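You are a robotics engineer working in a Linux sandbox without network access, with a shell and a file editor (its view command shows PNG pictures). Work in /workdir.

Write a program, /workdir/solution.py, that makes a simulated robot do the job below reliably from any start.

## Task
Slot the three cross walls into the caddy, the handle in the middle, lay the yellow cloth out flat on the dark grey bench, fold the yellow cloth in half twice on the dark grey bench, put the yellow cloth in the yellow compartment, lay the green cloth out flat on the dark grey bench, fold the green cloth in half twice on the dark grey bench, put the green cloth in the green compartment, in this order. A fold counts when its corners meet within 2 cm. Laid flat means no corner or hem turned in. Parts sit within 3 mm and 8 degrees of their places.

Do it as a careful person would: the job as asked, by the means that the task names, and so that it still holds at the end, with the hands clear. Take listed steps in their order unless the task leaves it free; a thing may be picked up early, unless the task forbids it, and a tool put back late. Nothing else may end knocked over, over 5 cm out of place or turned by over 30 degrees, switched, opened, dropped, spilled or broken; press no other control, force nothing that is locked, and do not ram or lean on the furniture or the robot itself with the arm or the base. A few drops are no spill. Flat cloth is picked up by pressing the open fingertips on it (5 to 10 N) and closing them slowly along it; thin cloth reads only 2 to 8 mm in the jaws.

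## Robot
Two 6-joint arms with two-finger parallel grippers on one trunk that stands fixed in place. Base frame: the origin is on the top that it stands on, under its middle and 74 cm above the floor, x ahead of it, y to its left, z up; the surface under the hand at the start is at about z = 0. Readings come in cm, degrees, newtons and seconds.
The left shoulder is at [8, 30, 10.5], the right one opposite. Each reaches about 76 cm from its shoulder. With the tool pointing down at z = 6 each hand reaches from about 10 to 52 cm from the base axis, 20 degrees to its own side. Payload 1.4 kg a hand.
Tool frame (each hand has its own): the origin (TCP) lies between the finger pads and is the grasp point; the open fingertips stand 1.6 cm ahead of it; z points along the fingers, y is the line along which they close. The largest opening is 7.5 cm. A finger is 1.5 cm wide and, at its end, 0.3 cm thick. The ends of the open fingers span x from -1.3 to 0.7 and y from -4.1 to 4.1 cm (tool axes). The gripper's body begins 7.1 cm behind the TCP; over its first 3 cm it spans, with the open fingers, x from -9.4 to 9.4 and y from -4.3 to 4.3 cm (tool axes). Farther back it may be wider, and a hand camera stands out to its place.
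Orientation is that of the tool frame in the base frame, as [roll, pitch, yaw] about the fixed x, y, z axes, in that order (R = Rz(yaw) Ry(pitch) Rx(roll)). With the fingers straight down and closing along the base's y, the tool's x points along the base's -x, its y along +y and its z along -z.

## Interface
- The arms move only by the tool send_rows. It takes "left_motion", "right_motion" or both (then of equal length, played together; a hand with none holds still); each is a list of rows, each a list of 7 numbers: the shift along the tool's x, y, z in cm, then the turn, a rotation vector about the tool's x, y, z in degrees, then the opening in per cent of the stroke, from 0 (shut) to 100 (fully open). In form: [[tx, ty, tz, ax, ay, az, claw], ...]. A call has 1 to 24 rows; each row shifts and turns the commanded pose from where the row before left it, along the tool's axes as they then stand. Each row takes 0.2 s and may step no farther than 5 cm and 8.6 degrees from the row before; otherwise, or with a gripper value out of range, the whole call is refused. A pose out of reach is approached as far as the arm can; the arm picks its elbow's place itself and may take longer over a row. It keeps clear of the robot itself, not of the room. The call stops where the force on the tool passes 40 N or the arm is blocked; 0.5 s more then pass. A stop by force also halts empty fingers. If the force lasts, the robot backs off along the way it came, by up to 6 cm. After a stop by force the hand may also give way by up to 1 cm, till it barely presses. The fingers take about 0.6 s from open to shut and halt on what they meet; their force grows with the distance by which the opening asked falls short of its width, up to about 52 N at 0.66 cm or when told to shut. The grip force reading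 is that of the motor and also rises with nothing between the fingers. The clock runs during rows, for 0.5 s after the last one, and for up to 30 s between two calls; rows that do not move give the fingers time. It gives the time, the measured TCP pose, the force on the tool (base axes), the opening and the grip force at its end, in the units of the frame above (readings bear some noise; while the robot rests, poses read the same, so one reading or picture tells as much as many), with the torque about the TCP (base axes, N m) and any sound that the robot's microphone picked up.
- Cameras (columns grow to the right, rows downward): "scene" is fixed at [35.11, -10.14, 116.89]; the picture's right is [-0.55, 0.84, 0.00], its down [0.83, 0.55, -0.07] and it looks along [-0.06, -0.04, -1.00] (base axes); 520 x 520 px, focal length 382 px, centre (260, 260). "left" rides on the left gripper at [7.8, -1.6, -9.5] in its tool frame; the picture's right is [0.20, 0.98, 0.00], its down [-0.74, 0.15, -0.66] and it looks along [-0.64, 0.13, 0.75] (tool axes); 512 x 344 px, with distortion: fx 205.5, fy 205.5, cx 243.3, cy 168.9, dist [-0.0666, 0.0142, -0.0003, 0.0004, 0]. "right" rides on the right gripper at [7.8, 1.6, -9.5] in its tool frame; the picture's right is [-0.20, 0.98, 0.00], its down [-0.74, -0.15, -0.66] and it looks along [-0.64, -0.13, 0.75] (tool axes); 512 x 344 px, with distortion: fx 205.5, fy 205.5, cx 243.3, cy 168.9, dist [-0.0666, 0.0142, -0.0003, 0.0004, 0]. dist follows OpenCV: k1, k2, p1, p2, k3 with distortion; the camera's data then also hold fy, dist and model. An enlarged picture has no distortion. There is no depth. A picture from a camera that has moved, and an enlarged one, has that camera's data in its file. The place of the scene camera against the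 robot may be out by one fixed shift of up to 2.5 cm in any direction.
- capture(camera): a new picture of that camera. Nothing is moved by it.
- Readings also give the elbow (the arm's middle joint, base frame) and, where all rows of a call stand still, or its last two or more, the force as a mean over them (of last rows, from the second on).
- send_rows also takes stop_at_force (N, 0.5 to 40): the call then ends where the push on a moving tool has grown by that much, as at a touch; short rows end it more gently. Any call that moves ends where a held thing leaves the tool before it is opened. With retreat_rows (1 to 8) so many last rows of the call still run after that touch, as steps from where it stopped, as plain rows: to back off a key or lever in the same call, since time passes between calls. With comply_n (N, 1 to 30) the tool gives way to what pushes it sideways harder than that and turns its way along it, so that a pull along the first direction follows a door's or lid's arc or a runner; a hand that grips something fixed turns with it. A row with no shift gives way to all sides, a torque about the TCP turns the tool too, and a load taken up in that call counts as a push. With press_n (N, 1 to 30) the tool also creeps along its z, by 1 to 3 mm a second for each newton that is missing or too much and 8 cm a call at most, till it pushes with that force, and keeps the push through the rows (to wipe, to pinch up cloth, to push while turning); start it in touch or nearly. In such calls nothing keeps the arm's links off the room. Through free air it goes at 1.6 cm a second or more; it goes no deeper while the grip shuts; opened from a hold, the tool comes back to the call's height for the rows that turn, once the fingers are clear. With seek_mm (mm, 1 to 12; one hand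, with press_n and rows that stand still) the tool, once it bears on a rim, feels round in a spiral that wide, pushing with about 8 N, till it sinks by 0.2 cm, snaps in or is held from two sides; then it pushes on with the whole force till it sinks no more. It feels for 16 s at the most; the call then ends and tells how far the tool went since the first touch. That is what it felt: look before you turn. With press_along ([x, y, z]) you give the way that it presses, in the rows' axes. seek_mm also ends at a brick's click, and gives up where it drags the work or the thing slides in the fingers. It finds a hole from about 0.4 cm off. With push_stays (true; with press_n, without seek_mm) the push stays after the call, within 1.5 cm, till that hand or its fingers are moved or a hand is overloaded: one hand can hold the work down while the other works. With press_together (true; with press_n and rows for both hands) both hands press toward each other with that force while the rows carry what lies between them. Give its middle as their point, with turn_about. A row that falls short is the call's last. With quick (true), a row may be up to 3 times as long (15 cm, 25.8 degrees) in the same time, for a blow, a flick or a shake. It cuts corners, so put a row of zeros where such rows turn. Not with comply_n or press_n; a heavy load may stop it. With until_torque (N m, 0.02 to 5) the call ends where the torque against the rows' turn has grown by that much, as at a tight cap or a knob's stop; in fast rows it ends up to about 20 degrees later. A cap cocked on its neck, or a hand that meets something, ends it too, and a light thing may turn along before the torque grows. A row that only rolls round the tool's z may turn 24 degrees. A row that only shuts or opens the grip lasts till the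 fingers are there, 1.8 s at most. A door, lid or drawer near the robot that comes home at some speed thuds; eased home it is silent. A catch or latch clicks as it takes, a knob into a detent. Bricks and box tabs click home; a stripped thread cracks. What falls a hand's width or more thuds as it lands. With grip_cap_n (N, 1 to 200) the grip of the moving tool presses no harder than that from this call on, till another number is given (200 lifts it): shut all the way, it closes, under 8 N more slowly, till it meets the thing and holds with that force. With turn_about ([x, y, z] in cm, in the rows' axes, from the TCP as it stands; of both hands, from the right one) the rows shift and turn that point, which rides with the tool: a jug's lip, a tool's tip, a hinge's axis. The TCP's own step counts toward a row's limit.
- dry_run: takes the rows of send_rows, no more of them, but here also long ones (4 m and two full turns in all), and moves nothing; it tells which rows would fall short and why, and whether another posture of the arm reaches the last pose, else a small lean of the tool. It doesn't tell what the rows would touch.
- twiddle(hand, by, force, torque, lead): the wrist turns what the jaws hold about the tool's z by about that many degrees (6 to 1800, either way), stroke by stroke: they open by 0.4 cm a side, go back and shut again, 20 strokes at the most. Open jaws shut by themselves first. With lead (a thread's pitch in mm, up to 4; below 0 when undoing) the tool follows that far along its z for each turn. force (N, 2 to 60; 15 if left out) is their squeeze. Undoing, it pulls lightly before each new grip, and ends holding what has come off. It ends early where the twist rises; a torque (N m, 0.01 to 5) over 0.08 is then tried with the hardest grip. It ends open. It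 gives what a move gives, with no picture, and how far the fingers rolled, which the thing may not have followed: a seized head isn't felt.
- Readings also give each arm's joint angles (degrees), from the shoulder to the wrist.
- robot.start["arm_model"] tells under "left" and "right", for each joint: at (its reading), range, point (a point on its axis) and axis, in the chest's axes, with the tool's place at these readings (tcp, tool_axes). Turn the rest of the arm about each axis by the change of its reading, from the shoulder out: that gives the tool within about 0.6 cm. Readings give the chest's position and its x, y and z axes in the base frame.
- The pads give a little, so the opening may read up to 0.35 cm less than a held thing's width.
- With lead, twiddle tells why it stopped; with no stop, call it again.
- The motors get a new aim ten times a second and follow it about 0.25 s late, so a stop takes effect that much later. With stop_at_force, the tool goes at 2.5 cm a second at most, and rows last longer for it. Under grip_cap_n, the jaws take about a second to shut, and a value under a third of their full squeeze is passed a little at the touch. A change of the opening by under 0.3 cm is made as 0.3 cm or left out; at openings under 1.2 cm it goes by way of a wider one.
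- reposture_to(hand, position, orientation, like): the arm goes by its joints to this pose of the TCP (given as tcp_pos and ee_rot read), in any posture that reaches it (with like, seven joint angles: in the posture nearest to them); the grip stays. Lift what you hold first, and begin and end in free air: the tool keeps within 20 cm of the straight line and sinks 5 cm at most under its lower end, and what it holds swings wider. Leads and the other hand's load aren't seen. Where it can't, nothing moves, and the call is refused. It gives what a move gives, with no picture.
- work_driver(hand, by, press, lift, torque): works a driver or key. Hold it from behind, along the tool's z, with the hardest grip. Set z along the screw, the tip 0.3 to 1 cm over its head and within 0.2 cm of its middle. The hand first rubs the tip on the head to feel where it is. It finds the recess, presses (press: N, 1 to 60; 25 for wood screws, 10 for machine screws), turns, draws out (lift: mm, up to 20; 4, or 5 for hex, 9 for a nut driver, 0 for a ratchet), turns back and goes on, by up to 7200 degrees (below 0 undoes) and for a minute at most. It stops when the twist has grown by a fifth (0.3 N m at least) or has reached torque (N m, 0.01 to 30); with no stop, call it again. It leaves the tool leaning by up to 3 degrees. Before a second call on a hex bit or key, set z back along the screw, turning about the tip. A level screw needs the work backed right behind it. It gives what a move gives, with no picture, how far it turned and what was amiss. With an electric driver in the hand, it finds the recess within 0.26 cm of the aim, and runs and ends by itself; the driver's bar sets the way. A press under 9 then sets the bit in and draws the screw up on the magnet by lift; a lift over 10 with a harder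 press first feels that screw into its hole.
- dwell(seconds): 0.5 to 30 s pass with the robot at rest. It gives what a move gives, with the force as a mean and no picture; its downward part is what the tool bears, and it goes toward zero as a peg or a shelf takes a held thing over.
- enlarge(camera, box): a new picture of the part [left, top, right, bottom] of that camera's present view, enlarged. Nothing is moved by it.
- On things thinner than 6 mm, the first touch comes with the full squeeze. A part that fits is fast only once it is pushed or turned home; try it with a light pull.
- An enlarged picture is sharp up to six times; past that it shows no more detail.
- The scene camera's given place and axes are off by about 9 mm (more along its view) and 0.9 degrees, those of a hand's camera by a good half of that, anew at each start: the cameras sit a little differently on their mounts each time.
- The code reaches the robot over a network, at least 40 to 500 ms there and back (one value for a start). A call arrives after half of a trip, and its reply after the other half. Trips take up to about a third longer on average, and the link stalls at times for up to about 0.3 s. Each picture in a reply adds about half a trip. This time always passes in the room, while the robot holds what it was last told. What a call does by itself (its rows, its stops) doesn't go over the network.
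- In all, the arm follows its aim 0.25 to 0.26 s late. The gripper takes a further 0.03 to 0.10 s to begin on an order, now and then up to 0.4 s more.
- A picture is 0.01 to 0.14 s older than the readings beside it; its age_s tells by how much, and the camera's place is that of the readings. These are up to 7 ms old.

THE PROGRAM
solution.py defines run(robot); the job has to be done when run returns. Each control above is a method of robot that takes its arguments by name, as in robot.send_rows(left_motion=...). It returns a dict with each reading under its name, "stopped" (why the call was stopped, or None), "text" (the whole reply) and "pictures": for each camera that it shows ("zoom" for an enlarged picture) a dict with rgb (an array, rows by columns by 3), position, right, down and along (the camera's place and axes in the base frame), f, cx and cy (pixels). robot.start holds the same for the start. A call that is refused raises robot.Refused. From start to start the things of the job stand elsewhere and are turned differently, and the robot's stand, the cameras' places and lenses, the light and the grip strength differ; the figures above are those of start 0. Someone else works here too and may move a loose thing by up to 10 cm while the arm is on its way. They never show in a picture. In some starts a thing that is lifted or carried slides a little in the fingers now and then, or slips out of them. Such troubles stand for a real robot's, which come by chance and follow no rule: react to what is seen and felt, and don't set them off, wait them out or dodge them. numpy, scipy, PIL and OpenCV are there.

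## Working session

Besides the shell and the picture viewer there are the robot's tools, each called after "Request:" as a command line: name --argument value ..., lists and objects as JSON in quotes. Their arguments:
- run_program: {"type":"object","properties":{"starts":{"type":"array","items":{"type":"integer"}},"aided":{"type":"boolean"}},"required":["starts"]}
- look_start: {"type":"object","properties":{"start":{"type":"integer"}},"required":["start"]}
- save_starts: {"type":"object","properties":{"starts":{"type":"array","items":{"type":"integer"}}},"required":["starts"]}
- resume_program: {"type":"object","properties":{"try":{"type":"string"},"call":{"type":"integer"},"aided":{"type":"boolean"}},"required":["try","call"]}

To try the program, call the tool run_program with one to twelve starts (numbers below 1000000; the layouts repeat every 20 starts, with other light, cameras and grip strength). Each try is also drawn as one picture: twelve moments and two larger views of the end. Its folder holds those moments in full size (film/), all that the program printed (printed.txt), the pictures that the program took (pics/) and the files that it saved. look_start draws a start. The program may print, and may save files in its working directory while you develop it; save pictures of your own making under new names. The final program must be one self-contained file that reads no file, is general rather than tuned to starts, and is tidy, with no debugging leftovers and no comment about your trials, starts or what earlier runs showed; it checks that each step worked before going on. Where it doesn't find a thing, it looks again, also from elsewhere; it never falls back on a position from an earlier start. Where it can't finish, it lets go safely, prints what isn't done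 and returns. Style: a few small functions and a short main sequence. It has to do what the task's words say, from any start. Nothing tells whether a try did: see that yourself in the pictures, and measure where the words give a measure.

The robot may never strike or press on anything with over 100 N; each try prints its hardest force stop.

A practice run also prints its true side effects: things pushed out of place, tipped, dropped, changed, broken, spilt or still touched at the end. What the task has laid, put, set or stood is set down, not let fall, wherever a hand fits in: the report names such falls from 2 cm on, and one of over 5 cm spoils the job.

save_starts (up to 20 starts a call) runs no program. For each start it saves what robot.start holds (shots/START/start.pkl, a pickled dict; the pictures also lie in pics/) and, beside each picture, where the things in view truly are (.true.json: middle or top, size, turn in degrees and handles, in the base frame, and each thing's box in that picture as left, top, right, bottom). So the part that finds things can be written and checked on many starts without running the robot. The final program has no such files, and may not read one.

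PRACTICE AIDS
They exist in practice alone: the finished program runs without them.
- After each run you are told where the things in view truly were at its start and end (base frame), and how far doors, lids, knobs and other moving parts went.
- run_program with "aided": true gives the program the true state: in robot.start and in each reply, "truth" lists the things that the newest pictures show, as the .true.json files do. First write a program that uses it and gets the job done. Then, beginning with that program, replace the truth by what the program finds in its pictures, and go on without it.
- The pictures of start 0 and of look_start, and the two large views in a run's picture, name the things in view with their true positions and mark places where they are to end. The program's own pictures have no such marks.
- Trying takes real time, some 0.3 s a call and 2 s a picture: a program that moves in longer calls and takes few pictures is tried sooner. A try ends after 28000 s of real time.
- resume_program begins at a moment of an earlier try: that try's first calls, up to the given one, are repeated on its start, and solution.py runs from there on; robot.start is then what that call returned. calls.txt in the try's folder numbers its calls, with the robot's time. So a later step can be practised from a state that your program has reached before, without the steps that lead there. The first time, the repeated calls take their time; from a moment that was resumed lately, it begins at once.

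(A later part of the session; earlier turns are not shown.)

```bash
cd /workdir && cat src/f_cell.py src/g_walls.py
```

```text
class Cell:
    """The robot and what it knows of the things on the bench."""

    def __init__(self, robot):
        self.robot = robot
        self.arms = self.left, self.right = Arm(robot, 'left'), Arm(robot, 'right')
        self.scene = self.given = View(robot.start['pictures']['scene'])
        self.caddy = self.rest = self.watched = None  # watched: the caddy as the left camera sees it
        self.waiting, self.slotted = list(PLACES), []  # the walls in the rest and in the caddy

    def overhead(self, points=None):
        """A new picture from the scene camera, enlarged round the points."""
        view = capture(self.robot, 'scene') if points is None else enlarge(self.robot, 'scene', self.scene, points)
        return view.carried(self.given.pose, self.scene.pose)

    def stand_aside(self, right=-65., left=-5., radius=25.):
        """Draw the hands in toward these bearings from their bases."""
        drive({arm: arm.route(*arm.reaching(at(arm.base + radius * heading(angle), 14), (5, 0, 0)), 13)
               for arm, angle in zip(self.arms, (left, right))})

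    def slot(self, index, flip=0):
        """The wall for a slot (-1, 0 or 1) at its place."""
        wall = END_WALL if index else HANDLE_WALL
        return wall.placed(self.caddy.point(index * PITCH, 0, .5), self.caddy.axes @ turn((90 + flip) * UP))

    def screens(self):
        """What may hide a thing from a camera."""
        return [hand_of(arm) for arm in self.arms] + [self.slot(index) for index in self.slotted]

    def locate(self, view, body, others=(), shift=1., turn_by=2.5):
        """The thing on the bench where this picture shows it."""
        found, share = fit(view, body, on_bench(body, shift, turn_by, .25, .4), [*self.screens(), *others])
        note(f'   locate share {share:.2f} moved {found.origin - body.origin} {turn_of(found.axes @ body.axes.T)}')  # dev
        keep(view, [found], self.screens() + list(others))  # dev
        if share < SEEN:
            raise Lost('a part is not where it was')
        return found

    def search(self, what, spot):
        """What `spot` finds in a scene picture, with the arms out of the way here or there."""
        for right, left in ((-65, -5), (-100, 30), (10, -5)):
            self.stand_aside(right, left)
            found = spot(self.overhead())
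            if found is not None:
                return found
        raise Trouble(f'{what} was not found')

    def find_caddy(self):
        rough = self.search('the caddy', spot_caddy)
        self.caddy = upright(self.locate(self.overhead(rough.corners()), rough, turn_by=4))

    def find_rest(self):
        self.rest = self.search('the wall rest', lambda view: spot_rest(view, self.caddy, self.waiting))

    def persist(self, step, *what):
        """Do a step; if it fails, lift the hands, look anew where things are and try again."""
        for _ in range(2):
            try:
                return step(self, *what)
            except (Trouble, self.robot.Refused) as trouble:
                note('RETRY', step.__name__, repr(trouble))  # dev
                self.lift_hands()
                self.find_caddy()
                self.find_rest()
        return step(self, *what)

    def let_go(self):
        """Set down what the hands still hold, open them and lift them."""
        for arm in self.arms:
            arm.anchor()
            if arm.opening == 0 and arm.width > HELD:
                with contextlib.suppress(Trouble):
                    arm.move((at(arm.aim[0], 1.5),), step=1, stop_at_force=10)
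            with contextlib.suppress(Trouble):
                arm.move((None, None, max(arm.opening, 3)), grip=1)
        self.lift_hands()

    def lift_hands(self):
        for arm in self.arms:
            arm.anchor()
            arm.move((at(arm.aim[0], max(arm.aim[0][2], 12)),), step=1.5)


def survey(cell):
    """Measure, on the caddy, how far the arms and the cameras are off."""
    for attempt in range(3):
        rough = (attempt == 0 and spot_caddy(cell.scene)) or cell.search('the caddy', spot_caddy)
        rough, _ = fit(cell.overhead() if attempt else cell.scene, rough, on_bench(rough, 1.5, 3, 2, .6))
        seen, share = fit(cell.overhead(rough.corners()), rough, on_bench(rough, .4, 1, 1.5, .6))
        sightings = []
        for toward, lean in ((115, 15), (80, 40), (40, 10)):
            drive({arm: arm.route(*viewpoint(arm, seen.edges(6)[0], lambda way: -abs(wrap(bearing(way) + arm.side * toward)) / 60,
                                             [lean]), 13) for arm in cell.arms})
            sightings += [Sighting(arm, capture(cell.robot, arm.name), upright(seen)) for arm in cell.arms]
        cell.caddy, misfits = solve_errors(cell.arms, sightings, upright(seen))
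        note(f'survey share {share:.2f} {A(*[s.share for s in sightings])} misfits {A(*misfits)} caddy {cell.caddy.origin} {turn_of(cell.caddy.axes)[2]:.2f}')  # dev
        for arm in cell.arms:
            arm.aim = arm.pose
            note(f'   {arm.name} {arm.error}')  # dev
        if share > SEEN and sorted(misfits)[-2] < 4:
            cell.scene = cell.scene.carried(seen.pose, cell.caddy.pose)
            return
    raise Trouble('the cameras do not agree on the caddy')


# ---------------------------------------------------------------- the walls

HOVER, WALL_OPENING, WALL_WIDTHS = 4.6, 2.6, (.25, .7)
BACK = -15.  # the hand keeps in front of this x, clear of the room's wall


def holds_wall(arm):
    return arm.opening == 0 and WALL_WIDTHS[0] < arm.width < WALL_WIDTHS[1]


def plan_grasp(cell, wall, goal):
    """The cost, the hand's pose on the wall and the turns of wall and goal, for the best grasp that suits both; or None."""
    arm, found = cell.right, []
    spots = [(0, 0, 3.7), (2, 0, 3.7)] if wall.high[:, 2].max() > 4 else [(0, 0, 1.8)]
    for spot, lean, *flips in itertools.product(spots, range(0, 46, 3), (0, 180), (0, 180)):
        grasp = np.array(spot), tool(0, lean)
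        ends = [(body.origin, body.axes @ turn(flip * UP)) for body, flip in zip((wall, goal), flips)]
        poses = [carried(grasp, ORIGIN, end) for end in ends]
        margin = min(arm.margin(*raised(pose, height)) for pose in poses for height in (0, HOVER + 1))
        lenses = [arm.eye.carried(ORIGIN, pose).origin for pose in poses]
        room = min(min(dist(lens, arm.base) - 9.8, cell.caddy.gap(lens) - 3) for lens in lenses)
        if margin > 4 and room > 0:
            found.append((lean + 30 * spot[0] + 10 * max(2 - room, 0) + max(18 - margin, 0), grasp, *flips))
    return min(found, key=lambda plan: plan[0], default=None)


def grip(arm, holder, pose, look_at, opening, widths):
    """Close the fingers at `pose` on a part of `holder`, corrected by what `look_at` makes of the hand's picture."""
    arm.move(*arm.route(*raised(pose, HOVER), 12, opening))
    pose = carried(pose, holder.pose, look_at(look(arm)).pose)
    arm.move(*arm.route(*raised(pose, 2.5), 0)[-2:], step=2)
    arm.move(pose, step=1.3)
    settle(arm, tries=1)
    log(arm, 'before grip')  # dev
    arm.move((None, None, 0), (None, None, 0), grip=1.5)
    log(arm, 'gripped')  # dev
    if not widths[0] < arm.width < widths[1]:
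        arm.move((None, None, opening), ())
        raise Lost('the fingers missed')
    return pose


def watch_slot(cell, goal):
    """Bring the left camera to where it sees the slot from the side, and find the caddy in its picture."""
    arm, corners = cell.left, np.r_[goal.corners(), goal.corners() + 7 * UP]
    arm.move(*arm.route(*viewpoint(arm, corners, lambda way: 2 * min(abs(way @ goal.axes[:, 1]), .7), clear=13), 13, 0))
    cell.watched = cell.caddy
    for points, off in ((None, .6), (np.r_[corners + 5 * X, corners - 5 * X], .15)):
        view = look(arm, points)
        cell.watched, share = fit(view, cell.watched, freedoms(view.origin, off * np.eye(3), 2 * off * np.eye(3)), cell.screens())
        note(f'   watch share {share:.2f} {cell.watched.origin - cell.caddy.origin} {turn_of(cell.watched.axes @ cell.caddy.axes.T)}')  # dev
        keep(view, [cell.watched], cell.screens())  # dev


def tilted(wall, pivot, angle):
    return wall.carried((pivot, np.eye(3)), (pivot, turn(angle * wall.axes[:, 1])))


def sight_wall(cell, wall, caddy, doubt=1., guesses=None):
    """The wall, which is in or over the caddy, where the left camera shows it along its length and in height."""
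    corners = np.r_[wall.corners() + max(doubt, 1) * UP, wall.corners() * [1, 1, 0]]
    view = look(cell.left, np.r_[corners + 4 * X, corners - 4 * X])
    others = [wall.carried(caddy.pose, cell.watched.pose), *cell.screens()]
    fits = [fit(view, cell.watched, on_bench(cell.watched, off, off), others) for off in (.04, .4)]
    cell.watched = fits[fits[1][1] > 1.15 * fits[0][1]][0]
    keep(view, [cell.watched], others)  # dev
    view, pivot, (along, across, up) = view.carried(cell.watched.pose, caddy.pose), cell.right.pose[0], wall.axes.T
    ways = freedoms(pivot, [.6 * doubt * along, .03 * across, .4 * doubt * up], [2.5 * doubt * across, .2 * up])
    found, share = wall, 0.
    for i, guess in enumerate(guesses or [tilted(wall, pivot, angle * doubt) for angle in (0, -3, 3, -7, 7, -11, 11)]):
        if guesses or i < 3 or share < 1.5 * SEEN:
            found, share = max((found, share), (new := fit(view, guess, ways, [caddy, *cell.screens()])), key=lambda each: each[1])
            note(f'    guess {i} share {new[1]:.2f} ends {A(*[new[0].point(e, 0, 0)[2] - wall.origin[2] for e in (-9, 9)])}')  # dev
    note(f'   shares {fits[0][1]:.2f} {fits[1][1]:.2f} {share:.2f} moved {(found.origin - wall.origin) @ wall.axes} {turn_of(wall.axes.T @ found.axes)}')  # dev
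    keep(view, [found], [caddy] + cell.screens())  # dev
    if share < SEEN:
        raise Lost('the wall is not to be seen')
    return found


def in_plane(wall, goal):
    """The wall, put in the plane of its slot."""
    tip, axes = carried(wall.pose, goal.pose, ORIGIN)
    return wall.placed(*carried((tip * [1, 0, 1], turn(turn_of(axes) * Y)), ORIGIN, goal.pose))


def offset_of(wall, goal):
    """How far the wall's worse end is from its goal along its length, across it and in height."""
    return np.abs([(wall.point(end, 0, 0) - goal.point(end, 0, 0)) @ goal.axes for end in (-10, 10)]).max(0)


def level_wall(cell, wall, gripped):
    """Press a wall that has tilted in the fingers on a free part of the bench, till it sits level again."""
    def room(stand):
        return min(body.gap(stand.point(x, 0, 2)) for body in (cell.caddy, cell.rest) for x in range(-18, 13, 3))

    arm, level = cell.right, wall.placed(gripped.axes @ (wall.origin @ wall.axes), gripped.axes)
    stands = [level.placed(at(arm.base + 32 * heading(angle)), turn(angle * UP)) for angle in range(30, -31, -5)]
    pose = carried(ORIGIN, level.pose, max(stands, key=lambda stand: min(room(stand), 6)).pose)
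    note('  levelling', pose[0])  # dev
    arm.move(*arm.route(*raised(pose, 7), pose[0][2] + 11), step=2.5, spin=5)
    arm.move(pose, step=.7)
    bear([arm], PRESS)
    log(arm, 'levelled')  # dev
    bear([arm], 0)
    return level


def align_wall(cell, wall, goal):
    """Bring the held wall right over its slot; gives the wall in the hand's axes and the caddy as the hand sees it."""
    arm = cell.right
    for attempt in range(5):
        caddy, pose = cell.locate(look(arm), cell.caddy, [wall.carried(ORIGIN, arm.pose)]), arm.pose
        if attempt == 1:
            wall = sight_wall(cell, wall.carried(ORIGIN, pose), caddy).carried(pose, ORIGIN)
        held, over = wall.carried(ORIGIN, pose), goal.placed(*raised(goal.carried(cell.caddy.pose, caddy.pose).pose, HOVER))
        note(f'  align off {offset_of(held, over)} true {true_wall(cell, goal)}')  # dev
        if attempt and (offset_of(held, over) < (.25, .2, .6)).all():
            break
        arm.move(carried(pose, held.pose, over.pose), step=1.5, spin=3)
        settle(arm, within=.1, tries=2)
    return wall, caddy


def enter_slot(cell, wall, seat, caddy, drift, twist):
    """Lower the held wall, swaying it across the slot's mouth; tells whether both its ends went in."""
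    arm, across = cell.right, seat.axes[:, 1]
    tip, axes = carried(ORIGIN, wall.pose, seat.pose)
    arm.move((tip + 2 * UP - drift * across, axes), step=.5)
    log(arm, 'mouth')  # dev
    sways = (1.9, 1, 1), (1.8, -1, -1), (1.7, 1, -1), (1.6, -1, 1), (1.3, 0, 0), (.9, 0, 0)
    arm.move(*[(tip + height * UP + (.45 * sway - drift) * across, turn(twist * swing * UP) @ axes)
               for height, sway, swing in sways], step=.4)
    log(arm, 'half down')  # dev
    if arm.pose[0][2] > tip[2] + 2.1:
        return False
    seen = sight_wall(cell, in_plane(wall.carried(ORIGIN, arm.pose), seat), caddy)
    note(f'  half off {offset_of(seen, seat)} {(seen.origin - seat.origin) @ seat.axes} true {true_wall(cell, seat)}')  # dev
    return offset_of(seen, seat)[2] < 2.1


def sink_wall(cell, wall, goal, seat):
    """Let the wall sink in its slots; while one end stays up, shift it toward the other. Tells whether it is home."""
    arm = cell.right
    for _ in range(4):
        arm.move((None, None, WALL_OPENING), (), raised(carried(ORIGIN, wall.pose, seat.pose), .4), grip=1)
        caddy = cell.locate(look(arm), cell.caddy, [seat])
        seat = goal.carried(cell.caddy.pose, caddy.pose)
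        perched = [tilted(seat.placed(seat.point(-.3 * end, 0, 0), seat.axes), seat.point(9 * end, 0, 0), 3.1 * end) for end in (-1, 1)]
        seen = sight_wall(cell, seat, caddy, .45, [seat, *perched, seat.placed(*raised(seat.pose, 1))])
        back, front = (seen.point(end, 0, 0)[2] - seat.origin[2] for end in (-9, 9))
        note(f'  sunk {back:.2f} {front:.2f} {(seen.origin - seat.origin) @ seat.axes} true {true_wall(cell, seat)}')  # dev
        if max(back, front) < .5:
            return True
        arm.move(raised(carried(ORIGIN, wall.pose, seat.pose), .4))
        arm.move((None, None, 0), (), grip=1.5)
        arm.move((arm.aim[0] + .8 * np.sign(back - front) * seat.axes[:, 0],), (), step=.2)
    return False


def seat_wall(cell, gripped, index, flip):
    """Bring a wall (given in the hand's axes, as it was gripped) home in its slot."""
    arm, goal, wall, drift = cell.right, cell.slot(index, flip), gripped, 0.
    watch_slot(cell, goal)
    tip, axes = carried(ORIGIN, wall.pose, goal.pose)
    arm.move(*arm.route(tip + (HOVER + 3) * UP, axes, tip[2] + 10), step=2.5, spin=5)
    if not holds_wall(arm):
        arm.move((tip + HOVER * UP, None, WALL_OPENING))
        if sink_wall(cell, wall, goal, goal.carried(cell.caddy.pose, cell.locate(look(arm), cell.caddy, [goal]).pose)):
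            return
        arm.move((tip + (HOVER + 1) * UP,), step=1)
    for attempt in range(9):
        arm.move((), (), (), ())
        wall = sight_wall(cell, wall.carried(ORIGIN, arm.pose), cell.caddy, 2.5).carried(arm.pose, ORIGIN)
        if np.linalg.norm(turn_of(gripped.axes.T @ wall.axes)) > 6.5:
            wall = level_wall(cell, wall, gripped)
            tip, axes = carried(ORIGIN, wall.pose, goal.pose)
            arm.move(*arm.route(tip + (HOVER + 3) * UP, axes, tip[2] + 10), step=2.5, spin=5)
            continue
        wall, caddy = align_wall(cell, wall, goal)
        seat = goal.carried(cell.caddy.pose, caddy.pose)
        if enter_slot(cell, wall, seat, caddy, drift, min(2 * attempt, 2.5)) and sink_wall(cell, wall, goal, seat):
            return
        held = wall.carried(ORIGIN, arm.pose)
        seat = goal.carried(cell.caddy.pose, cell.locate(look(arm), cell.caddy, [held]).pose)
        drift = np.clip(drift + .6 * (held.origin - seat.origin) @ seat.axes[:, 1], -.6, .6)
        note(f'  stuck drift {drift:.2f} true {true_wall(cell, goal)}')  # dev
        tip, axes = carried(ORIGIN, wall.pose, seat.pose)
        arm.move((tip + 2 * UP, axes), (tip + (HOVER + 1) * UP,), step=1)
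    raise Trouble('a wall does not go down in its slot')


def choose_wall(cell, index):
    """The place in the rest of a wall for this slot, and the plan for it; an awkward rest is set straight first."""
    for attempt in range(2):
        plans = {place: plan for place in cell.waiting if bool(place) == bool(index)
                 if (plan := plan_grasp(cell, PLACES[place].placed(cell.rest.point(0, place, .5), cell.rest.axes), cell.slot(index)))}
        if plans:
            return min(plans.items(), key=lambda item: item[1][0])
        if attempt or not index:
            raise Trouble('no grasp suits both the rest and the slot')
        place = at([30, cell.caddy.origin[1] - 25])
        move_rest(cell, place, [angle for angle in range(0, 360, 20)
                                if plan_grasp(cell, END_WALL.placed(place + .5 * UP, turn(angle * UP)), cell.slot(index))])


def take_wall(cell, index):
    """Lift a wall for this slot out of the rest; gives it in the hand's axes, and the turn that it is to have in the slot."""
    arm = cell.right
    place, (_, grasp, turned, flip) = choose_wall(cell, index)
    note(f'== slot {index} place {place} grasp {grasp[0]} lean {np.degrees(np.arcsin(grasp[1][0, 2])):.0f}')  # dev
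    start = cell.rest.point(0, place, .5), cell.rest.axes @ turn(turned * UP)
    pose = grip(arm, cell.rest, carried(grasp, ORIGIN, start), lambda view: cell.locate(view, cell.rest, [cell.caddy]),
                WALL_OPENING, WALL_WIDTHS)
    arm.move(raised(pose, HOVER), step=1.5)
    cell.waiting.remove(place)
    cell.rest = rest_with(cell.waiting).placed(*cell.rest.pose)
    return PLACES[place].carried(grasp, ORIGIN), flip


def slot_wall(cell, index):
    """Take a wall from the rest and put it in this slot."""
    wall, flip = cell.persist(take_wall, index)
    cell.persist(seat_wall, wall, index, flip)
    cell.right.move(raised(cell.right.aim, 6), step=2)
    cell.slotted.append(index)
    note(f'  released {true_wall(cell, cell.slot(index))}')  # dev


def move_rest(cell, place, angles=range(0, 360, 15)):
    """Carry the rest, by one of its rails, to this place and one of these angles."""
    arm, rest, found = cell.right, cell.rest, []
    for rail, yaw, lean, goal in itertools.product((-4.8, 4.8), (-90, 90), (0, 10, 20), [turn(a * UP) for a in angles]):
        grasp = np.array([rail, 0, .75]), tool(yaw, lean)
        poses = [carried(grasp, ORIGIN, end) for end in (rest.pose, (place, goal))]
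        margin = min(arm.margin(*pose) for pose in poses)
        room = min(min(dist(pose[0], arm.base) - 6, dist(arm.eye.carried(ORIGIN, pose).origin, arm.base)) for pose in poses)
        rolls = [arm.attitude(*pose)[2] for pose in poses]
        back = min(tip[0] - abs(axes[0]) @ [9.4, 4.3, 0] for tip, axes in poses)
        found.append((min(margin, 6) + min(room, 14) + 3 * min(back - BACK, 0) - lean / 10 - np.ptp(rolls) / 90, len(found), *poses))
    _, _, start, end = max(found)
    note(f'== move rest {start[0]} {arm.attitude(*start)} -> {end[0]} {arm.attitude(*end)}')  # dev
    pose = grip(arm, rest, start, lambda view: cell.locate(view, rest, [cell.caddy]), 3.6, (1.2, 2))
    try:
        arm.move(*arm.route(*raised(end, 1), 2.6), step=2, spin=4)
        arm.move(raised(end, -.1), step=.8)
    finally:
        cell.rest = upright(rest.carried(start, arm.pose))
        arm.move((at(arm.aim[0], end[0][2] - .1),), (None, None, 3.6), (None, None, 3.6), (at(arm.aim[0], 6.7),), step=2, grip=1)
        cell.rest = upright(cell.locate(look(arm), cell.rest, [cell.caddy]))
```

```bash
cd /workdir && cat src/h_cloth.py
```

```text
# ---------------------------------------------------------------- seeing the cloths

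SIDE, CELL = 28.2, .2
DIAGONALS = np.array([[1, 1, 0], [-1, 1, 0], [-1, -1, 0], [1, -1, 0.]])


class Patch(Placed):
    """A cloth's outline, with the rectangle round it, whose x lies within 45 degrees of `toward`."""

    def __init__(self, grid, mask, toward):
        points = self.points = grid[mask] * [1, 1, 0]
        self.area, self.depths = len(points) * CELL ** 2, CELL * ndimage.distance_transform_edt(mask)[mask]
        middle, _, angle = cv2.minAreaRect(np.float32(points[:, :2]))
        self.angle = toward + wrap(angle - toward, 90)
        self.origin, self.axes = at(middle), turn(self.angle * UP)
        local = (points - self.origin) @ self.axes
        self.size = np.ptp(local, axis=0)[:2] + CELL
        reach = local @ DIAGONALS.T
        self.corners = np.array([points[r > r.max() - CELL].mean(0) for r in reach.T]) + CELL / 2 * DIAGONALS @ self.axes.T

    @property
    def sides(self):
        return np.linalg.norm(self.corners - np.roll(self.corners, 1, 0), axis=1)

    def filled(self, tip, radius):
        """The share of a disc round this point that the cloth covers: a quarter at a corner."""
        return (np.linalg.norm(self.points - tip, axis=1) < radius).sum() * CELL ** 2 / (np.pi * radius ** 2)

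    def lies_flat(self, slack=1.):
        return self.area > (SIDE - .8 * slack) ** 2 and self.sides.min() > SIDE - slack

    def neighbours(self):
        """The two neighbouring tips that look most like corners of the cloth, the left one first as seen from its middle."""
        hull, found = cv2.approxPolyDP(cv2.convexHull(np.float32(self.points[:, :2])), .8, True)[:, 0], []
        for left, right in itertools.permutations(map(at, hull), 2):
            outward, span = unit(np.cross(left - right, UP)), dist(left, right)
            beyond = ((self.points - left) @ outward > 0).mean()
            blunt = sum(max(self.filled(tip, 5) - .26, 0) for tip in (left, right))
            found.append((blunt + beyond - .2 * outward[0] * self.area / SIDE ** 2 - min(span, SIDE) / 200
                          + max(13 - span, span - 30, 0), len(found), left, right))
        return min(found)[2:]


def cloth_patch(cell, view, colour, toward, least=40):
    """The largest patch of this colour on the bench, or None."""
    grid = ground_grid((-25, -102), (62, 2), CELL, .15)
    mask = view.sample(grid, tints(view)[colour]) > .5
    for body in (cell.caddy, cell.rest):
        mask &= ~within((grid - body.origin) @ body.axes, *(body.high.max(0)[:2] + 1.2)).astype(bool)
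    labels, _ = ndimage.label(ndimage.binary_opening(mask, iterations=2))
    sizes = np.bincount(labels.ravel(), minlength=2)[1:]
    if sizes.max() * CELL ** 2 < least:
        return None
    return Patch(grid, ndimage.binary_fill_holes(labels == 1 + sizes.argmax()), toward)


def see_cloth(cell, colour, expected, toward=0.):
    """The cloth from above, with the arms out of the way of the place where it is expected."""
    for _ in range(4):
        aside = expected[1] < -42
        cell.stand_aside(*((35, -5, 36) if aside else ()))
        view = cell.overhead(None if aside else expected + 24 * DIAGONALS)
        patch = cloth_patch(cell, view, colour, toward) or cloth_patch(cell, cell.overhead(), colour, toward)
        if patch is None:
            expected = at([30, -85 - expected[1]])
        elif (patch.origin[1] < -42) == aside and (aside or dist(patch.origin, expected) < 9):
            note(f'  see {colour} at {patch.origin[:2]} {patch.angle:.1f} size {patch.size} area {patch.area:.0f} sides {patch.sides} fill {A(*[patch.filled(c, 2.5) for c in patch.corners])} {true_cloth(cell, colour, patch)}')  # dev
            keep_patch(view, patch)  # dev
            return patch
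        else:
            expected = patch.origin
    raise Trouble(f'the {colour} cloth was not found')


def sight_hem(cell, view, colour, corner, outward, inward, inset, doubt=2.5):
    """The point of the hem at `inset` from this corner, as a hand's picture shows it; as expected where it is hidden."""
    expected = corner + inset * inward
    grid = ground_grid(np.minimum(corner, expected) - doubt - 1, np.maximum(corner, expected) + doubt + 1, .1, .2)
    labels, _ = ndimage.label(ndimage.binary_opening(view.sample(grid, tints(view)[colour]) > .5))
    points = grid[labels == 1 + np.argmax(np.bincount(labels.ravel(), minlength=2)[1:])] * [1, 1, 0]
    if len(points) < 100:
        raise Lost(f'the {colour} cloth is not where it was')
    reach = points @ unit(outward - inward)
    tip = points[reach > reach.max() - .15].mean(0)
    band = points[abs((points - tip) @ inward - inset) < .5]
    found = tip + inset * inward + max((band - tip) @ outward, default=9) * outward
    ring = np.array([p + .5 * heading(a) for p in (tip, found) for a in range(0, 360, 45)])
    hidden = any((body.cast(view.origin, ring - view.origin)[0] < 1).any() for body in (cell.caddy, *cell.screens()))
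    im = view.rgb.copy(); [cv2.circle(im, tuple(int(x) for x in view.pixels(p + .2 * UP)), 3, (255, 0, 255), 1) for p in (tip, found)]; keep_image(im, 's')  # dev
    note(f'   hem {(found - expected)[:2]} hidden {hidden} held {view.holds(view.pixels(ring)).all()}')  # dev
    if hidden or not view.holds(view.pixels(ring)).all():
        return expected
    return found if dist(tip, corner) < doubt and dist(found, expected) < doubt + inset else expected


# ---------------------------------------------------------------- handling the cloths

PRESS, HELD, GENTLE = 8., .1, 3


def bear(arms, force):
    """Let the hands, which touch the bench, bear straight down with this force."""
    rows = {arm: [] for arm in arms}
    for arm in arms:
        for arm.push in np.linspace(arm.push, force, 5)[1:]:
            rows[arm] += arm.rows([(*arm.aim, arm.opening)])
    send(rows)


def pin(arm, pose, opening=0., force=6.):
    """Hold cloth down with the fingertips."""
    arm.move(*arm.route(*raised(pose, 2), 9, opening))
    arm.move(pose, step=.7)
    bear([arm], force)


def unpin(arm, *stops):
    bear([arm], 0)
    arm.move((at(arm.pose[0], 6),), *stops, step=2.5)


def press(spots, force=PRESS):
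    """Bring open fingertips down on the bench at a pose for each arm, till both fingers of each hand bear."""
    drive({arm: [raised(pose, 1.5)] for arm, pose in spots.items()}, step=2)
    settle(*spots, within=.15, tries=2)
    drive({arm: [pose] for arm, pose in spots.items()}, step=.5)
    for arm in spots: log(arm, 'touch')  # dev
    bear(spots, force)
    rolls, last = dict.fromkeys(spots, 1.2), dict.fromkeys(spots, 0.)
    for _ in range(6):
        plans = {}
        for arm in spots:
            (tip, axes), axis = arm.aim, unit(np.cross(UP, arm.aim[1][:, 1]))
            moment, lack = arm.read('moment') @ axis, force - arm.read('wrist_force')[2]
            log(arm, f'level {moment:.2f} push {arm.push:.1f}')  # dev
            roll = np.sign(moment) * (abs(moment) > .016 * arm.opening and rolls[arm] > .4)
            rolls[arm] /= 2 if roll * last[arm] < 0 else 1
            if roll or lack > 2.5:
                arm.push = min(arm.push + np.clip(lack / 3, 0, 1.5), force + 5)
                plans[arm], last[arm] = [(tip - .03 * UP, turn(roll * rolls[arm] * axis) @ axes)], roll or last[arm]
        if not plans:
            break
        drive(plans)


def pinch(spots, way, opening, force=PRESS, least=HELD, stack=0.):
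    """Gather cloth between pressed fingertips. Along `way` one finger sweeps while the other pins; with none, both sweep.
    Cloth that reads thinner than `least` lacks a layer, and is spread out again."""
    press(spots, force)
    aims = {arm: arm.aim for arm in spots}

    def sweep(*widths, speed=.35, **how):
        for _ in range(3):
            try:
                return drive({arm: [(tip + (opening - max(width, 1)) / 2 * way,
                                     turn(np.degrees(stack / max(width, 2) - stack / opening) * np.cross(way, UP)) @ axes, width)
                                    for width in widths] for arm, (tip, axes) in aims.items()}, step=.5, grip=speed, **how)
            except Slipped:
                for arm in spots:
                    arm.opening = min(arm.opening, arm.width)
                bear(spots, force)
                widths = widths[-1:]

    sweep(*np.linspace(opening, 1.3, 4)[1:])
    sweep(0, speed=STROKE, grip_cap_n=GENTLE)
    sweep(0)
    for arm in spots: log(arm, 'pinched')  # dev
    held = {arm: (at(arm.pose[0], tip[2]), axes) for arm, (tip, axes) in spots.items()}
    bear(spots, 0)
    if min(arm.width for arm in spots) < least:
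        tr('missed', spots)  # dev
        bear(spots, PRESS / 2)
        sweep(opening, speed=.7)
        bear(spots, 0)
        raise Lost('the fingers did not get all the layers')
    return held


def take_hems(cell, colour, corners, way, inset, depth, **how):
    """Pinch up `depth` of the hem from which `way` leads into the cloth. Each arm has a corner and tool axes that face in from it."""
    inward, opening = {arm: unit(np.cross(axes[:, 1], UP)) for arm, (_, axes) in corners.items()}, depth + .7

    def over(arm, along, height):
        corner, axes = corners[arm]
        return arm.reaching(corner + along * inward[arm] + height * UP, arm.attitude(corner, axes))

    drive({arm: arm.route(*over(arm, inset - 5, 8), 10, opening) for arm in corners})
    drive({arm: [over(arm, inset - 1.3, 5.5)] for arm in corners})
    hems = {arm: sight_hem(cell, look(arm), colour, corner, -way, inward[arm], inset) for arm, (corner, _) in corners.items()}
    tr('before')  # dev
    held = pinch({arm: (hems[arm] + (depth - opening / 2) * way + (.05 + .6 * axes[:, 2] @ inward[arm]) * UP, axes)
                  for arm, (_, axes) in corners.items()}, way, opening, **how)
    tr('pinched', corners)  # dev
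    return held


def haul(plans, **how):
    """Move hands that hold cloth; layers that settle in the fingers stop the robot, which then goes on."""
    for _ in range(4):
        try:
            drive(plans, **how)
            plans = dict.fromkeys(plans, [])
        except Slipped:
            arm, stops = next(iter(plans.items()))
            nearest = int(np.argmin([np.linalg.norm(stop[0] - arm.aim[0]) for stop in stops]))
            plans = {arm: stops[nearest:] for arm, stops in plans.items()}
        if min(arm.width for arm in plans) < HELD:
            break
        if not any(plans.values()):
            return
    raise Slipped('the cloth is not in the fingers')


def along(spots, way, *steps):
    """Stops for each arm from its pose: so far along `way`, so high, and with the fingertips trailing by so many degrees."""
    return {arm: [(tip + ahead * way + height * UP, turn(tilt * np.cross(UP, way)) @ axes, *opening)
                  for ahead, height, tilt, *opening in steps] for arm, (tip, axes) in spots.items()}


def iron(hems, way):
    """Sweep a finger of each hand out to a pose on the hem, low enough to unroll it, and press it flat."""
    drive(along(hems, way, (-1.5, 1.5, -5), (.2, 1.5, -5)), step=.7)
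    drive(along(hems, way, (.8, .6, -5), (.8, .3, -5)), step=.3)
    bear(hems, PRESS)
    send({arm: [arm.row(inverse(arm.base, *arm.command))] * 5 for arm in hems})
    bear(hems, 0)
    drive(along(hems, way, (.8, 4.5, -5)), step=1.5)


def lay_hems(hems, way, depth, tilt=18):
    """Lower the held hems, so that each comes to lie at its pose, let them go and smooth them out."""
    haul(along(hems, way, (-depth - 2, 2.5, tilt), (-depth, 1.5, tilt)), step=1.)
    tr('down', hems)  # dev
    drive(along(hems, way, (1 - depth, 1.8, tilt, 3)), grip=.8)
    iron(hems, way)
    tr('ironed')  # dev


def trail(patch, grip, path):
    """How far a cloth turns that is drawn along `path` by the point `grip`, given from its middle."""
    turned = 0.
    for step in np.diff(path, axis=0):
        turned += np.degrees(np.cross(turn(turned * UP) @ grip, step)[2] / (patch.size @ patch.size / 14 + grip @ grip))
    return turned


def drag(arm, path, by=0.):
    """Draw cloth along the path under shut fingertips, which turn by this angle on the way."""
    yaw = bearing(path.mean(0) - arm.base)
    poses = [arm.reaching(p, arm.attitude(p, tool(yaw + turned))) for p, turned in zip(path, np.linspace(-by / 2, by / 2, len(path)))]
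    pin(arm, poses[0], force=4)
    arm.move(*poses[1:], step=1.8)
    unpin(arm)


def slide(cell, patch, goal):
    """Draw the cloth to the goal, by the point that turns it square on the way."""
    way, found = unit(goal - patch.origin), []
    inner = patch.points[patch.depths > min(3, .7 * patch.depths.max())]
    for grip, quarter in itertools.product(np.unique(inner.round(), axis=0) - patch.origin, (-90, 0, 90)):
        by = quarter - wrap(patch.angle, 90)
        path = np.linspace(patch.origin + grip, goal + turn(by * UP) @ grip, 10)
        if abs(by) < 60 and all(19 < dist(p, cell.right.base) < 58 for p in path):
            found.append((abs(trail(patch, grip, path) - by) + abs(by) / 5 - grip @ way + 20 * max(3 - grip @ way, 0), len(found), path, by))
    if not found:
        raise Trouble('the cloth is out of reach')
    note(f' slide {patch.origin} -> {goal} by {min(found)[3]:.0f} cost {min(found)[0]:.0f} path {min(found)[2][[0, -1], :2].ravel()}')  # dev
    drag(cell.right, *min(found)[2:])


def tug(cell, patch):
    """Draw the slack out of the cloth's shortest side, by its corner that is farther from the arm."""
    side = patch.sides.argmin()
    other, tip = sorted(patch.corners[[side - 1, side]], key=lambda corner: dist(corner, cell.right.base))
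    outward = unit(tip - patch.origin)
    note(f' tug {tip}')  # dev
    drag(cell.right, tip - 4 * outward + np.outer([0, 1.6], unit(tip - other) + outward))


def swivel(cell, patch, goal, by):
    """Turn a cloth by this angle and bring it to the goal, under two pressed fingertips."""
    arm, yaw = cell.right, patch.angle + 90 * (patch.size[0] > 1.4 * patch.size[1])
    yaw += 180 * round((bearing(patch.origin - arm.base) - by / 2 - yaw) / 180)
    arm.move(*arm.route(patch.origin + 3 * UP, tool(yaw), 9, STROKE))
    press({arm: (patch.origin + .1 * UP, tool(yaw))})
    (start, axes), more = arm.aim, by * 1.04
    arm.move((at([(start[0] + goal[0]) / 2, min(start[1], goal[1])], start[2]), turn(.8 * more * UP) @ axes),
             (at(goal, start[2]), turn(more * UP) @ axes), step=1.2, spin=3)
    log(arm, f'swivelled {by:.0f}')  # dev
    unpin(arm)


def bring(cell, colour, patch, goal, angle):
    """Bring a folded cloth to the goal, with its outline's x at this angle; gives its outline there."""
    for _ in range(4):
        if dist(patch.origin, goal) < 2 and abs(patch.angle - angle) < 8:
            break
        by = np.clip(angle - patch.angle, -110, 110)
        swivel(cell, patch, goal, by)
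        patch = see_cloth(cell, colour, goal, patch.angle + by)
    return patch


# ---------------------------------------------------------------- laying flat, folding and putting away


def spread(cell, colour, patch):
    """Take the cloth by two neighbouring corners, draw it taut, lift it till it hangs and lay it down trailing."""
    arms, (left, right) = cell.arms, patch.neighbours()
    angle, place = bearing(np.cross(left - right, UP)), at([cell.right.base[0] + 37, cell.caddy.origin[1] - 29])
    note(f' spread {left} {right} angle {angle:.0f}'); DEV['F'] = (place, 0); keep_patch(DEV['view'], patch, [left, right])  # dev
    if abs(angle) > 15 or dist((left + right) / 2, place) > 5:
        by = np.clip(-angle, -100, 100)
        return swivel(cell, patch, place - turn(-angle * UP) @ ((left + right) / 2 - patch.origin), by)

    def line(x, span, lean):
        return {arm: (place + [x, arm.side * span / 2, 0], tool(-90 * arm.side, lean + 5 * arm.side)) for arm in arms}

    corners = {arm: (corner, tool(angle - 90 * arm.side, 30 + 5 * arm.side)) for arm, corner in zip(arms, (left, right))}
    held = take_hems(cell, colour, corners, -heading(angle), 2.2, 3.4 if patch.area > .55 * SIDE ** 2 else 5.2)
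    haul(along(held, -X, (0, 4, 0)), step=1.4)
    for span in np.arange(min(dist(*[tip for tip, _ in held.values()]), SIDE - 4) - 1, SIDE - 1, 1.5):
        haul(along(line(-2, span, 30), -X, (0, 8, 0)), step=1.4)
        taut = dist(*[arm.pose[0] for arm in arms])
        note(f'   span {span:.1f} taut {taut:.1f} w {[a.width for a in arms]}')  # dev
        if taut < span - 1:
            break
    haul(along(line(0, taut - .6, 30), -X, (-5, 20, 10), (-9, 30, 18)), step=2)
    tr('hung', arms); keep_image(cell.overhead().rgb, 'h')  # dev
    haul(along(line(3, taut - .6, 25), -X, (-3, 25.5, 18), (2, 23, 18), (13, 12, 15)), step=1.5)
    lay_hems(line(-23.5, taut, 10), -X, 3.3, 12)
    drive(along(line(-23.5, taut + 6, 10), -X, (-10, 11, 0)), step=2.5)


def lay_flat(cell, colour):
    """Bring the cloth, flat and square, to where both hands reach it."""
    goal, expected = at([cell.right.base[0] + 26.5, cell.caddy.origin[1] - 16.5 - SIDE / 2]), at([25, -62])
    tugs = 0
    for _ in range(14):
        patch = see_cloth(cell, colour, expected)
        expected = goal if patch.origin[0] > goal[0] - 6 or patch.origin[1] > -36 else at([goal[0], patch.origin[1] + 4])
        try:
            if dist(patch.origin, goal) > (6 if patch.lies_flat(2) else 11):
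                slide(cell, patch, expected)
            elif patch.lies_flat(3) and not patch.lies_flat() and tugs < 2:
                tugs += 1
                tug(cell, patch)
            elif not patch.lies_flat(1.5):
                tugs = 0
                spread(cell, colour, patch)
            elif dist(patch.origin, goal) > 2 or abs(patch.angle) > 7:
                swivel(cell, patch, goal, -patch.angle)
            else:
                return patch
        except (Lost, Stopped) as trouble:
            note('RETRY lay_flat', repr(trouble))  # dev
            cell.let_go()
    raise Trouble(f'the {colour} cloth could not be laid flat')


def fold_once(cell, colour, patch):
    """Pinch up the cloth's middle line at both ends, lift it till the halves hang together, and lay them down."""
    arms, way, opening = cell.arms, -patch.axes[:, 0], 5.
    inward = {arm: -arm.side * patch.axes[:, 1] for arm in arms}
    sides = dict(zip(arms, (patch.corners[[0, 1]], patch.corners[[3, 2]])))
    spots = {arm: (sides[arm].mean(0), tool(patch.angle - 90, lean)) for arm, lean in zip(arms, (20, 8))}

    def ends(arm, corners):
        view = look(arm)
        return [sight_hem(cell, view, colour, corner, end * way, inward[arm], .3) for corner, end in zip(corners, (-1, 1))]

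    drive({arm: arm.route(*raised(spot, 9), 10, opening) for arm, spot in spots.items()})
    for arm in arms:
        spots[arm] = np.mean(ends(arm, sides[arm]), 0) + 1.7 * inward[arm] + .1 * UP, spots[arm][1]
    DEV['F'] = (patch.origin, patch.angle); tr('before')  # dev
    held = {arm: (tip - .3 * inward[arm], axes) for arm, (tip, axes) in pinch(spots, 0 * way, opening).items()}
    tr('pinched', arms)  # dev
    hang = (SIDE - opening) / 2
    haul(along(held, way, (0, 4, 0), (0, 8, 4), (-3, hang + 1.5, 10), (-4, hang + 3, 12)), step=1.4)
    tr('hung', arms[:1])  # dev
    haul(along(held, way, (-2, hang + .8, 12), (2.5, hang - .8, 16), (6.5, hang - 3, 20), (11.5, 3, 20), (13.5, .8, 20)), step=1.2)
    tr('down')  # dev
    drive(along(held, way, (13.5 + PAR['shift'], PAR['z'], 20, PAR['open'])), grip=.8)
    drive(along({arm: (tip - inward[arm], axes) for arm, (tip, axes) in held.items()}, way, (13.2 + PAR['shift'], 7, 10), (6, 10, 5)), step=2)
    strip = see_cloth(cell, colour, patch.origin + 7 * way)
    tr('done')  # dev
    return strip


def fold_twice(cell, colour, patch):
    """Turn the strip, take its far end near the two corners, carry it over and lay it on the near end."""
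    arm, depth, inset = cell.right, 4.3, 4.
    place = at([arm.base[0] + 26.5, cell.caddy.origin[1] - 21.5])
    for attempt in itertools.count():
        patch = bring(cell, colour, patch, place, -90)
        DEV['F'] = (patch.origin, patch.angle + 90)  # dev
        try:
            start, axes = take_hems(cell, colour, {arm: (patch.corners[0], tool(patch.angle + 180, 5))}, -patch.axes[:, 1],
                                    inset, depth, force=11, least=.28, stack=.15)[arm]
            break
        except Lost:
            note('RETRY twice')  # dev
            if attempt == 3:
                raise
            patch = see_cloth(cell, colour, place, -90)
    way, inward = -patch.axes[:, 1], -patch.axes[:, 0]
    hem = patch.corners[3] + inset * inward
    run = dist(start, hem) - depth - .6
    rise = [(run * (1 - np.cos(np.pi * part)) / 2, .42 * run * np.sin(np.pi * part), 18 * part) for part in (.14, .28, .4, .5)]
    haul(along({arm: (start, axes)}, way, *rise), step=1.4)
    for doubt, steps in ((6, ((-depth - 6.5, 6.5, 18), (-depth - 4, 4, 18))), (2.5, ())):
        with contextlib.suppress(Lost):
            hem = sight_hem(cell, look(arm), colour, hem - inset * inward, way, inward, inset, doubt)
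        if steps:
            haul(along({arm: (hem, axes)}, way, *steps), step=1.2)
    lay_hems({arm: (hem + .45 * inward, axes)}, way, depth - 1.7)
    corner = {arm: (hem + (1.5 - inset) * inward, axes)}
    drive(along(corner, way, (-7, 4.5, 0), (-7, 1.5, 0)), step=1.5)
    iron(corner, way)
    arm.move((hem - 10 * way - 3 * inward + 11 * UP,), step=2.5)
    packet = see_cloth(cell, colour, patch.origin + 7 * way)
    tr('done')  # dev
    return packet


def blade(yaw, lean):
    """Tool axes with the fingers leaning toward `yaw`, one above the other."""
    return tool(yaw, lean) @ turn(-90 * UP)


def scoop(cell, patch):
    """Push the cloth, fold first, onto the left hand's lower finger, and grip all its layers."""
    left, right, wide, gap, depth = *cell.arms, 3.2, 1.7, 2.1
    way, fold, axes = patch.axes[:, 0], patch.corners[[0, 3]].mean(0), blade(patch.angle + 180, 55)

    def jaws(height, opening):
        return fold + gap * way + height * UP - (opening / 2 + .3) * axes[:, 1], axes, opening

    left.move(*left.route(*jaws(1.5, wide)[:2], 14, wide))
    settle(left, tries=2)
    left.move(jaws(0, wide), step=.4)
    bear([left], 3); log(left, 'down'); tr('before')  # dev
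    pin(right, (fold - 5 * way + .3 * UP, tool(patch.angle, 15)), STROKE, 5)
    right.move((right.aim[0] + (gap + depth) * way,), step=.5); log(right, 'pushed'); tr('under', [left])  # dev
    unpin(right, (fold - 12 * way + 12 * UP,))
    bear([left], 0)
    left.move(jaws(.3, 0), (), grip=1)
    log(left, 'gripped'); tr('pinched', [left])  # dev
    if left.width < 2 * HELD:
        raise Lost('the fingers did not get the cloth')


def draw_in(cell, middle, yaw):
    """Draw the held cloth over the side of the caddy into the compartment round `middle`."""
    arm, way, end = cell.left, heading(yaw + 90), 5.2
    path = [(middle + ahead * way + height * UP, blade(yaw - 90, lean))
            for ahead, height, lean in ((-19, 11, 40), (-12, 13, 30), (end - 7.5, 10, 30), (end - 3.5, 6.5, 30), (end, 2.6, 30))]
    haul({arm: [raised(arm.aim, 3), *path[:3]]}, step=1.4, spin=4)
    DEV['F'] = (middle, yaw + 90); tr('hung', [arm])  # dev
    haul({arm: path[3:]}, step=1.2, spin=4)
    tr('laid', [arm])  # dev
    tip, axes = arm.aim
    arm.move((tip - .5 * axes[:, 1], axes, 1.8), (tip - .5 * axes[:, 1] - 6 * axes[:, 2],), grip=.8, step=1)
    arm.move((at(arm.aim[0], 13),), step=2)


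def put_in(cell, colour, patch):
    """Turn the cloth's fold toward its compartment and put it in."""
    cell.find_caddy()
    middle, yaw = cell.caddy.point((1 if colour == 'yellow' else -1) * PITCH / 2, 0, 0), wrap(bearing(cell.caddy.axes[:, 0]), 180)
    place = at([cell.right.base[0] + 24, cell.caddy.origin[1] - 31])
    for attempt in range(3):
        patch = bring(cell, colour, patch, place, yaw + 90)
        DEV['F'] = (patch.origin, patch.angle)  # dev
        try:
            scoop(cell, patch)
            draw_in(cell, middle, yaw)
        except (Lost, Stopped) as trouble:
            note('RETRY put_in', repr(trouble))  # dev
            cell.let_go()
        cell.stand_aside()
        keep_image(cell.overhead(cell.caddy.corners()).rgb, 'e'); tr('done')  # dev
        patch = cloth_patch(cell, cell.overhead(place + 26 * DIAGONALS), colour, yaw + 90, 8)
        if patch is None:
            return
        if patch.area < .2 * SIDE ** 2:
            break
    raise Trouble(f'the {colour} cloth did not go into its compartment')
```

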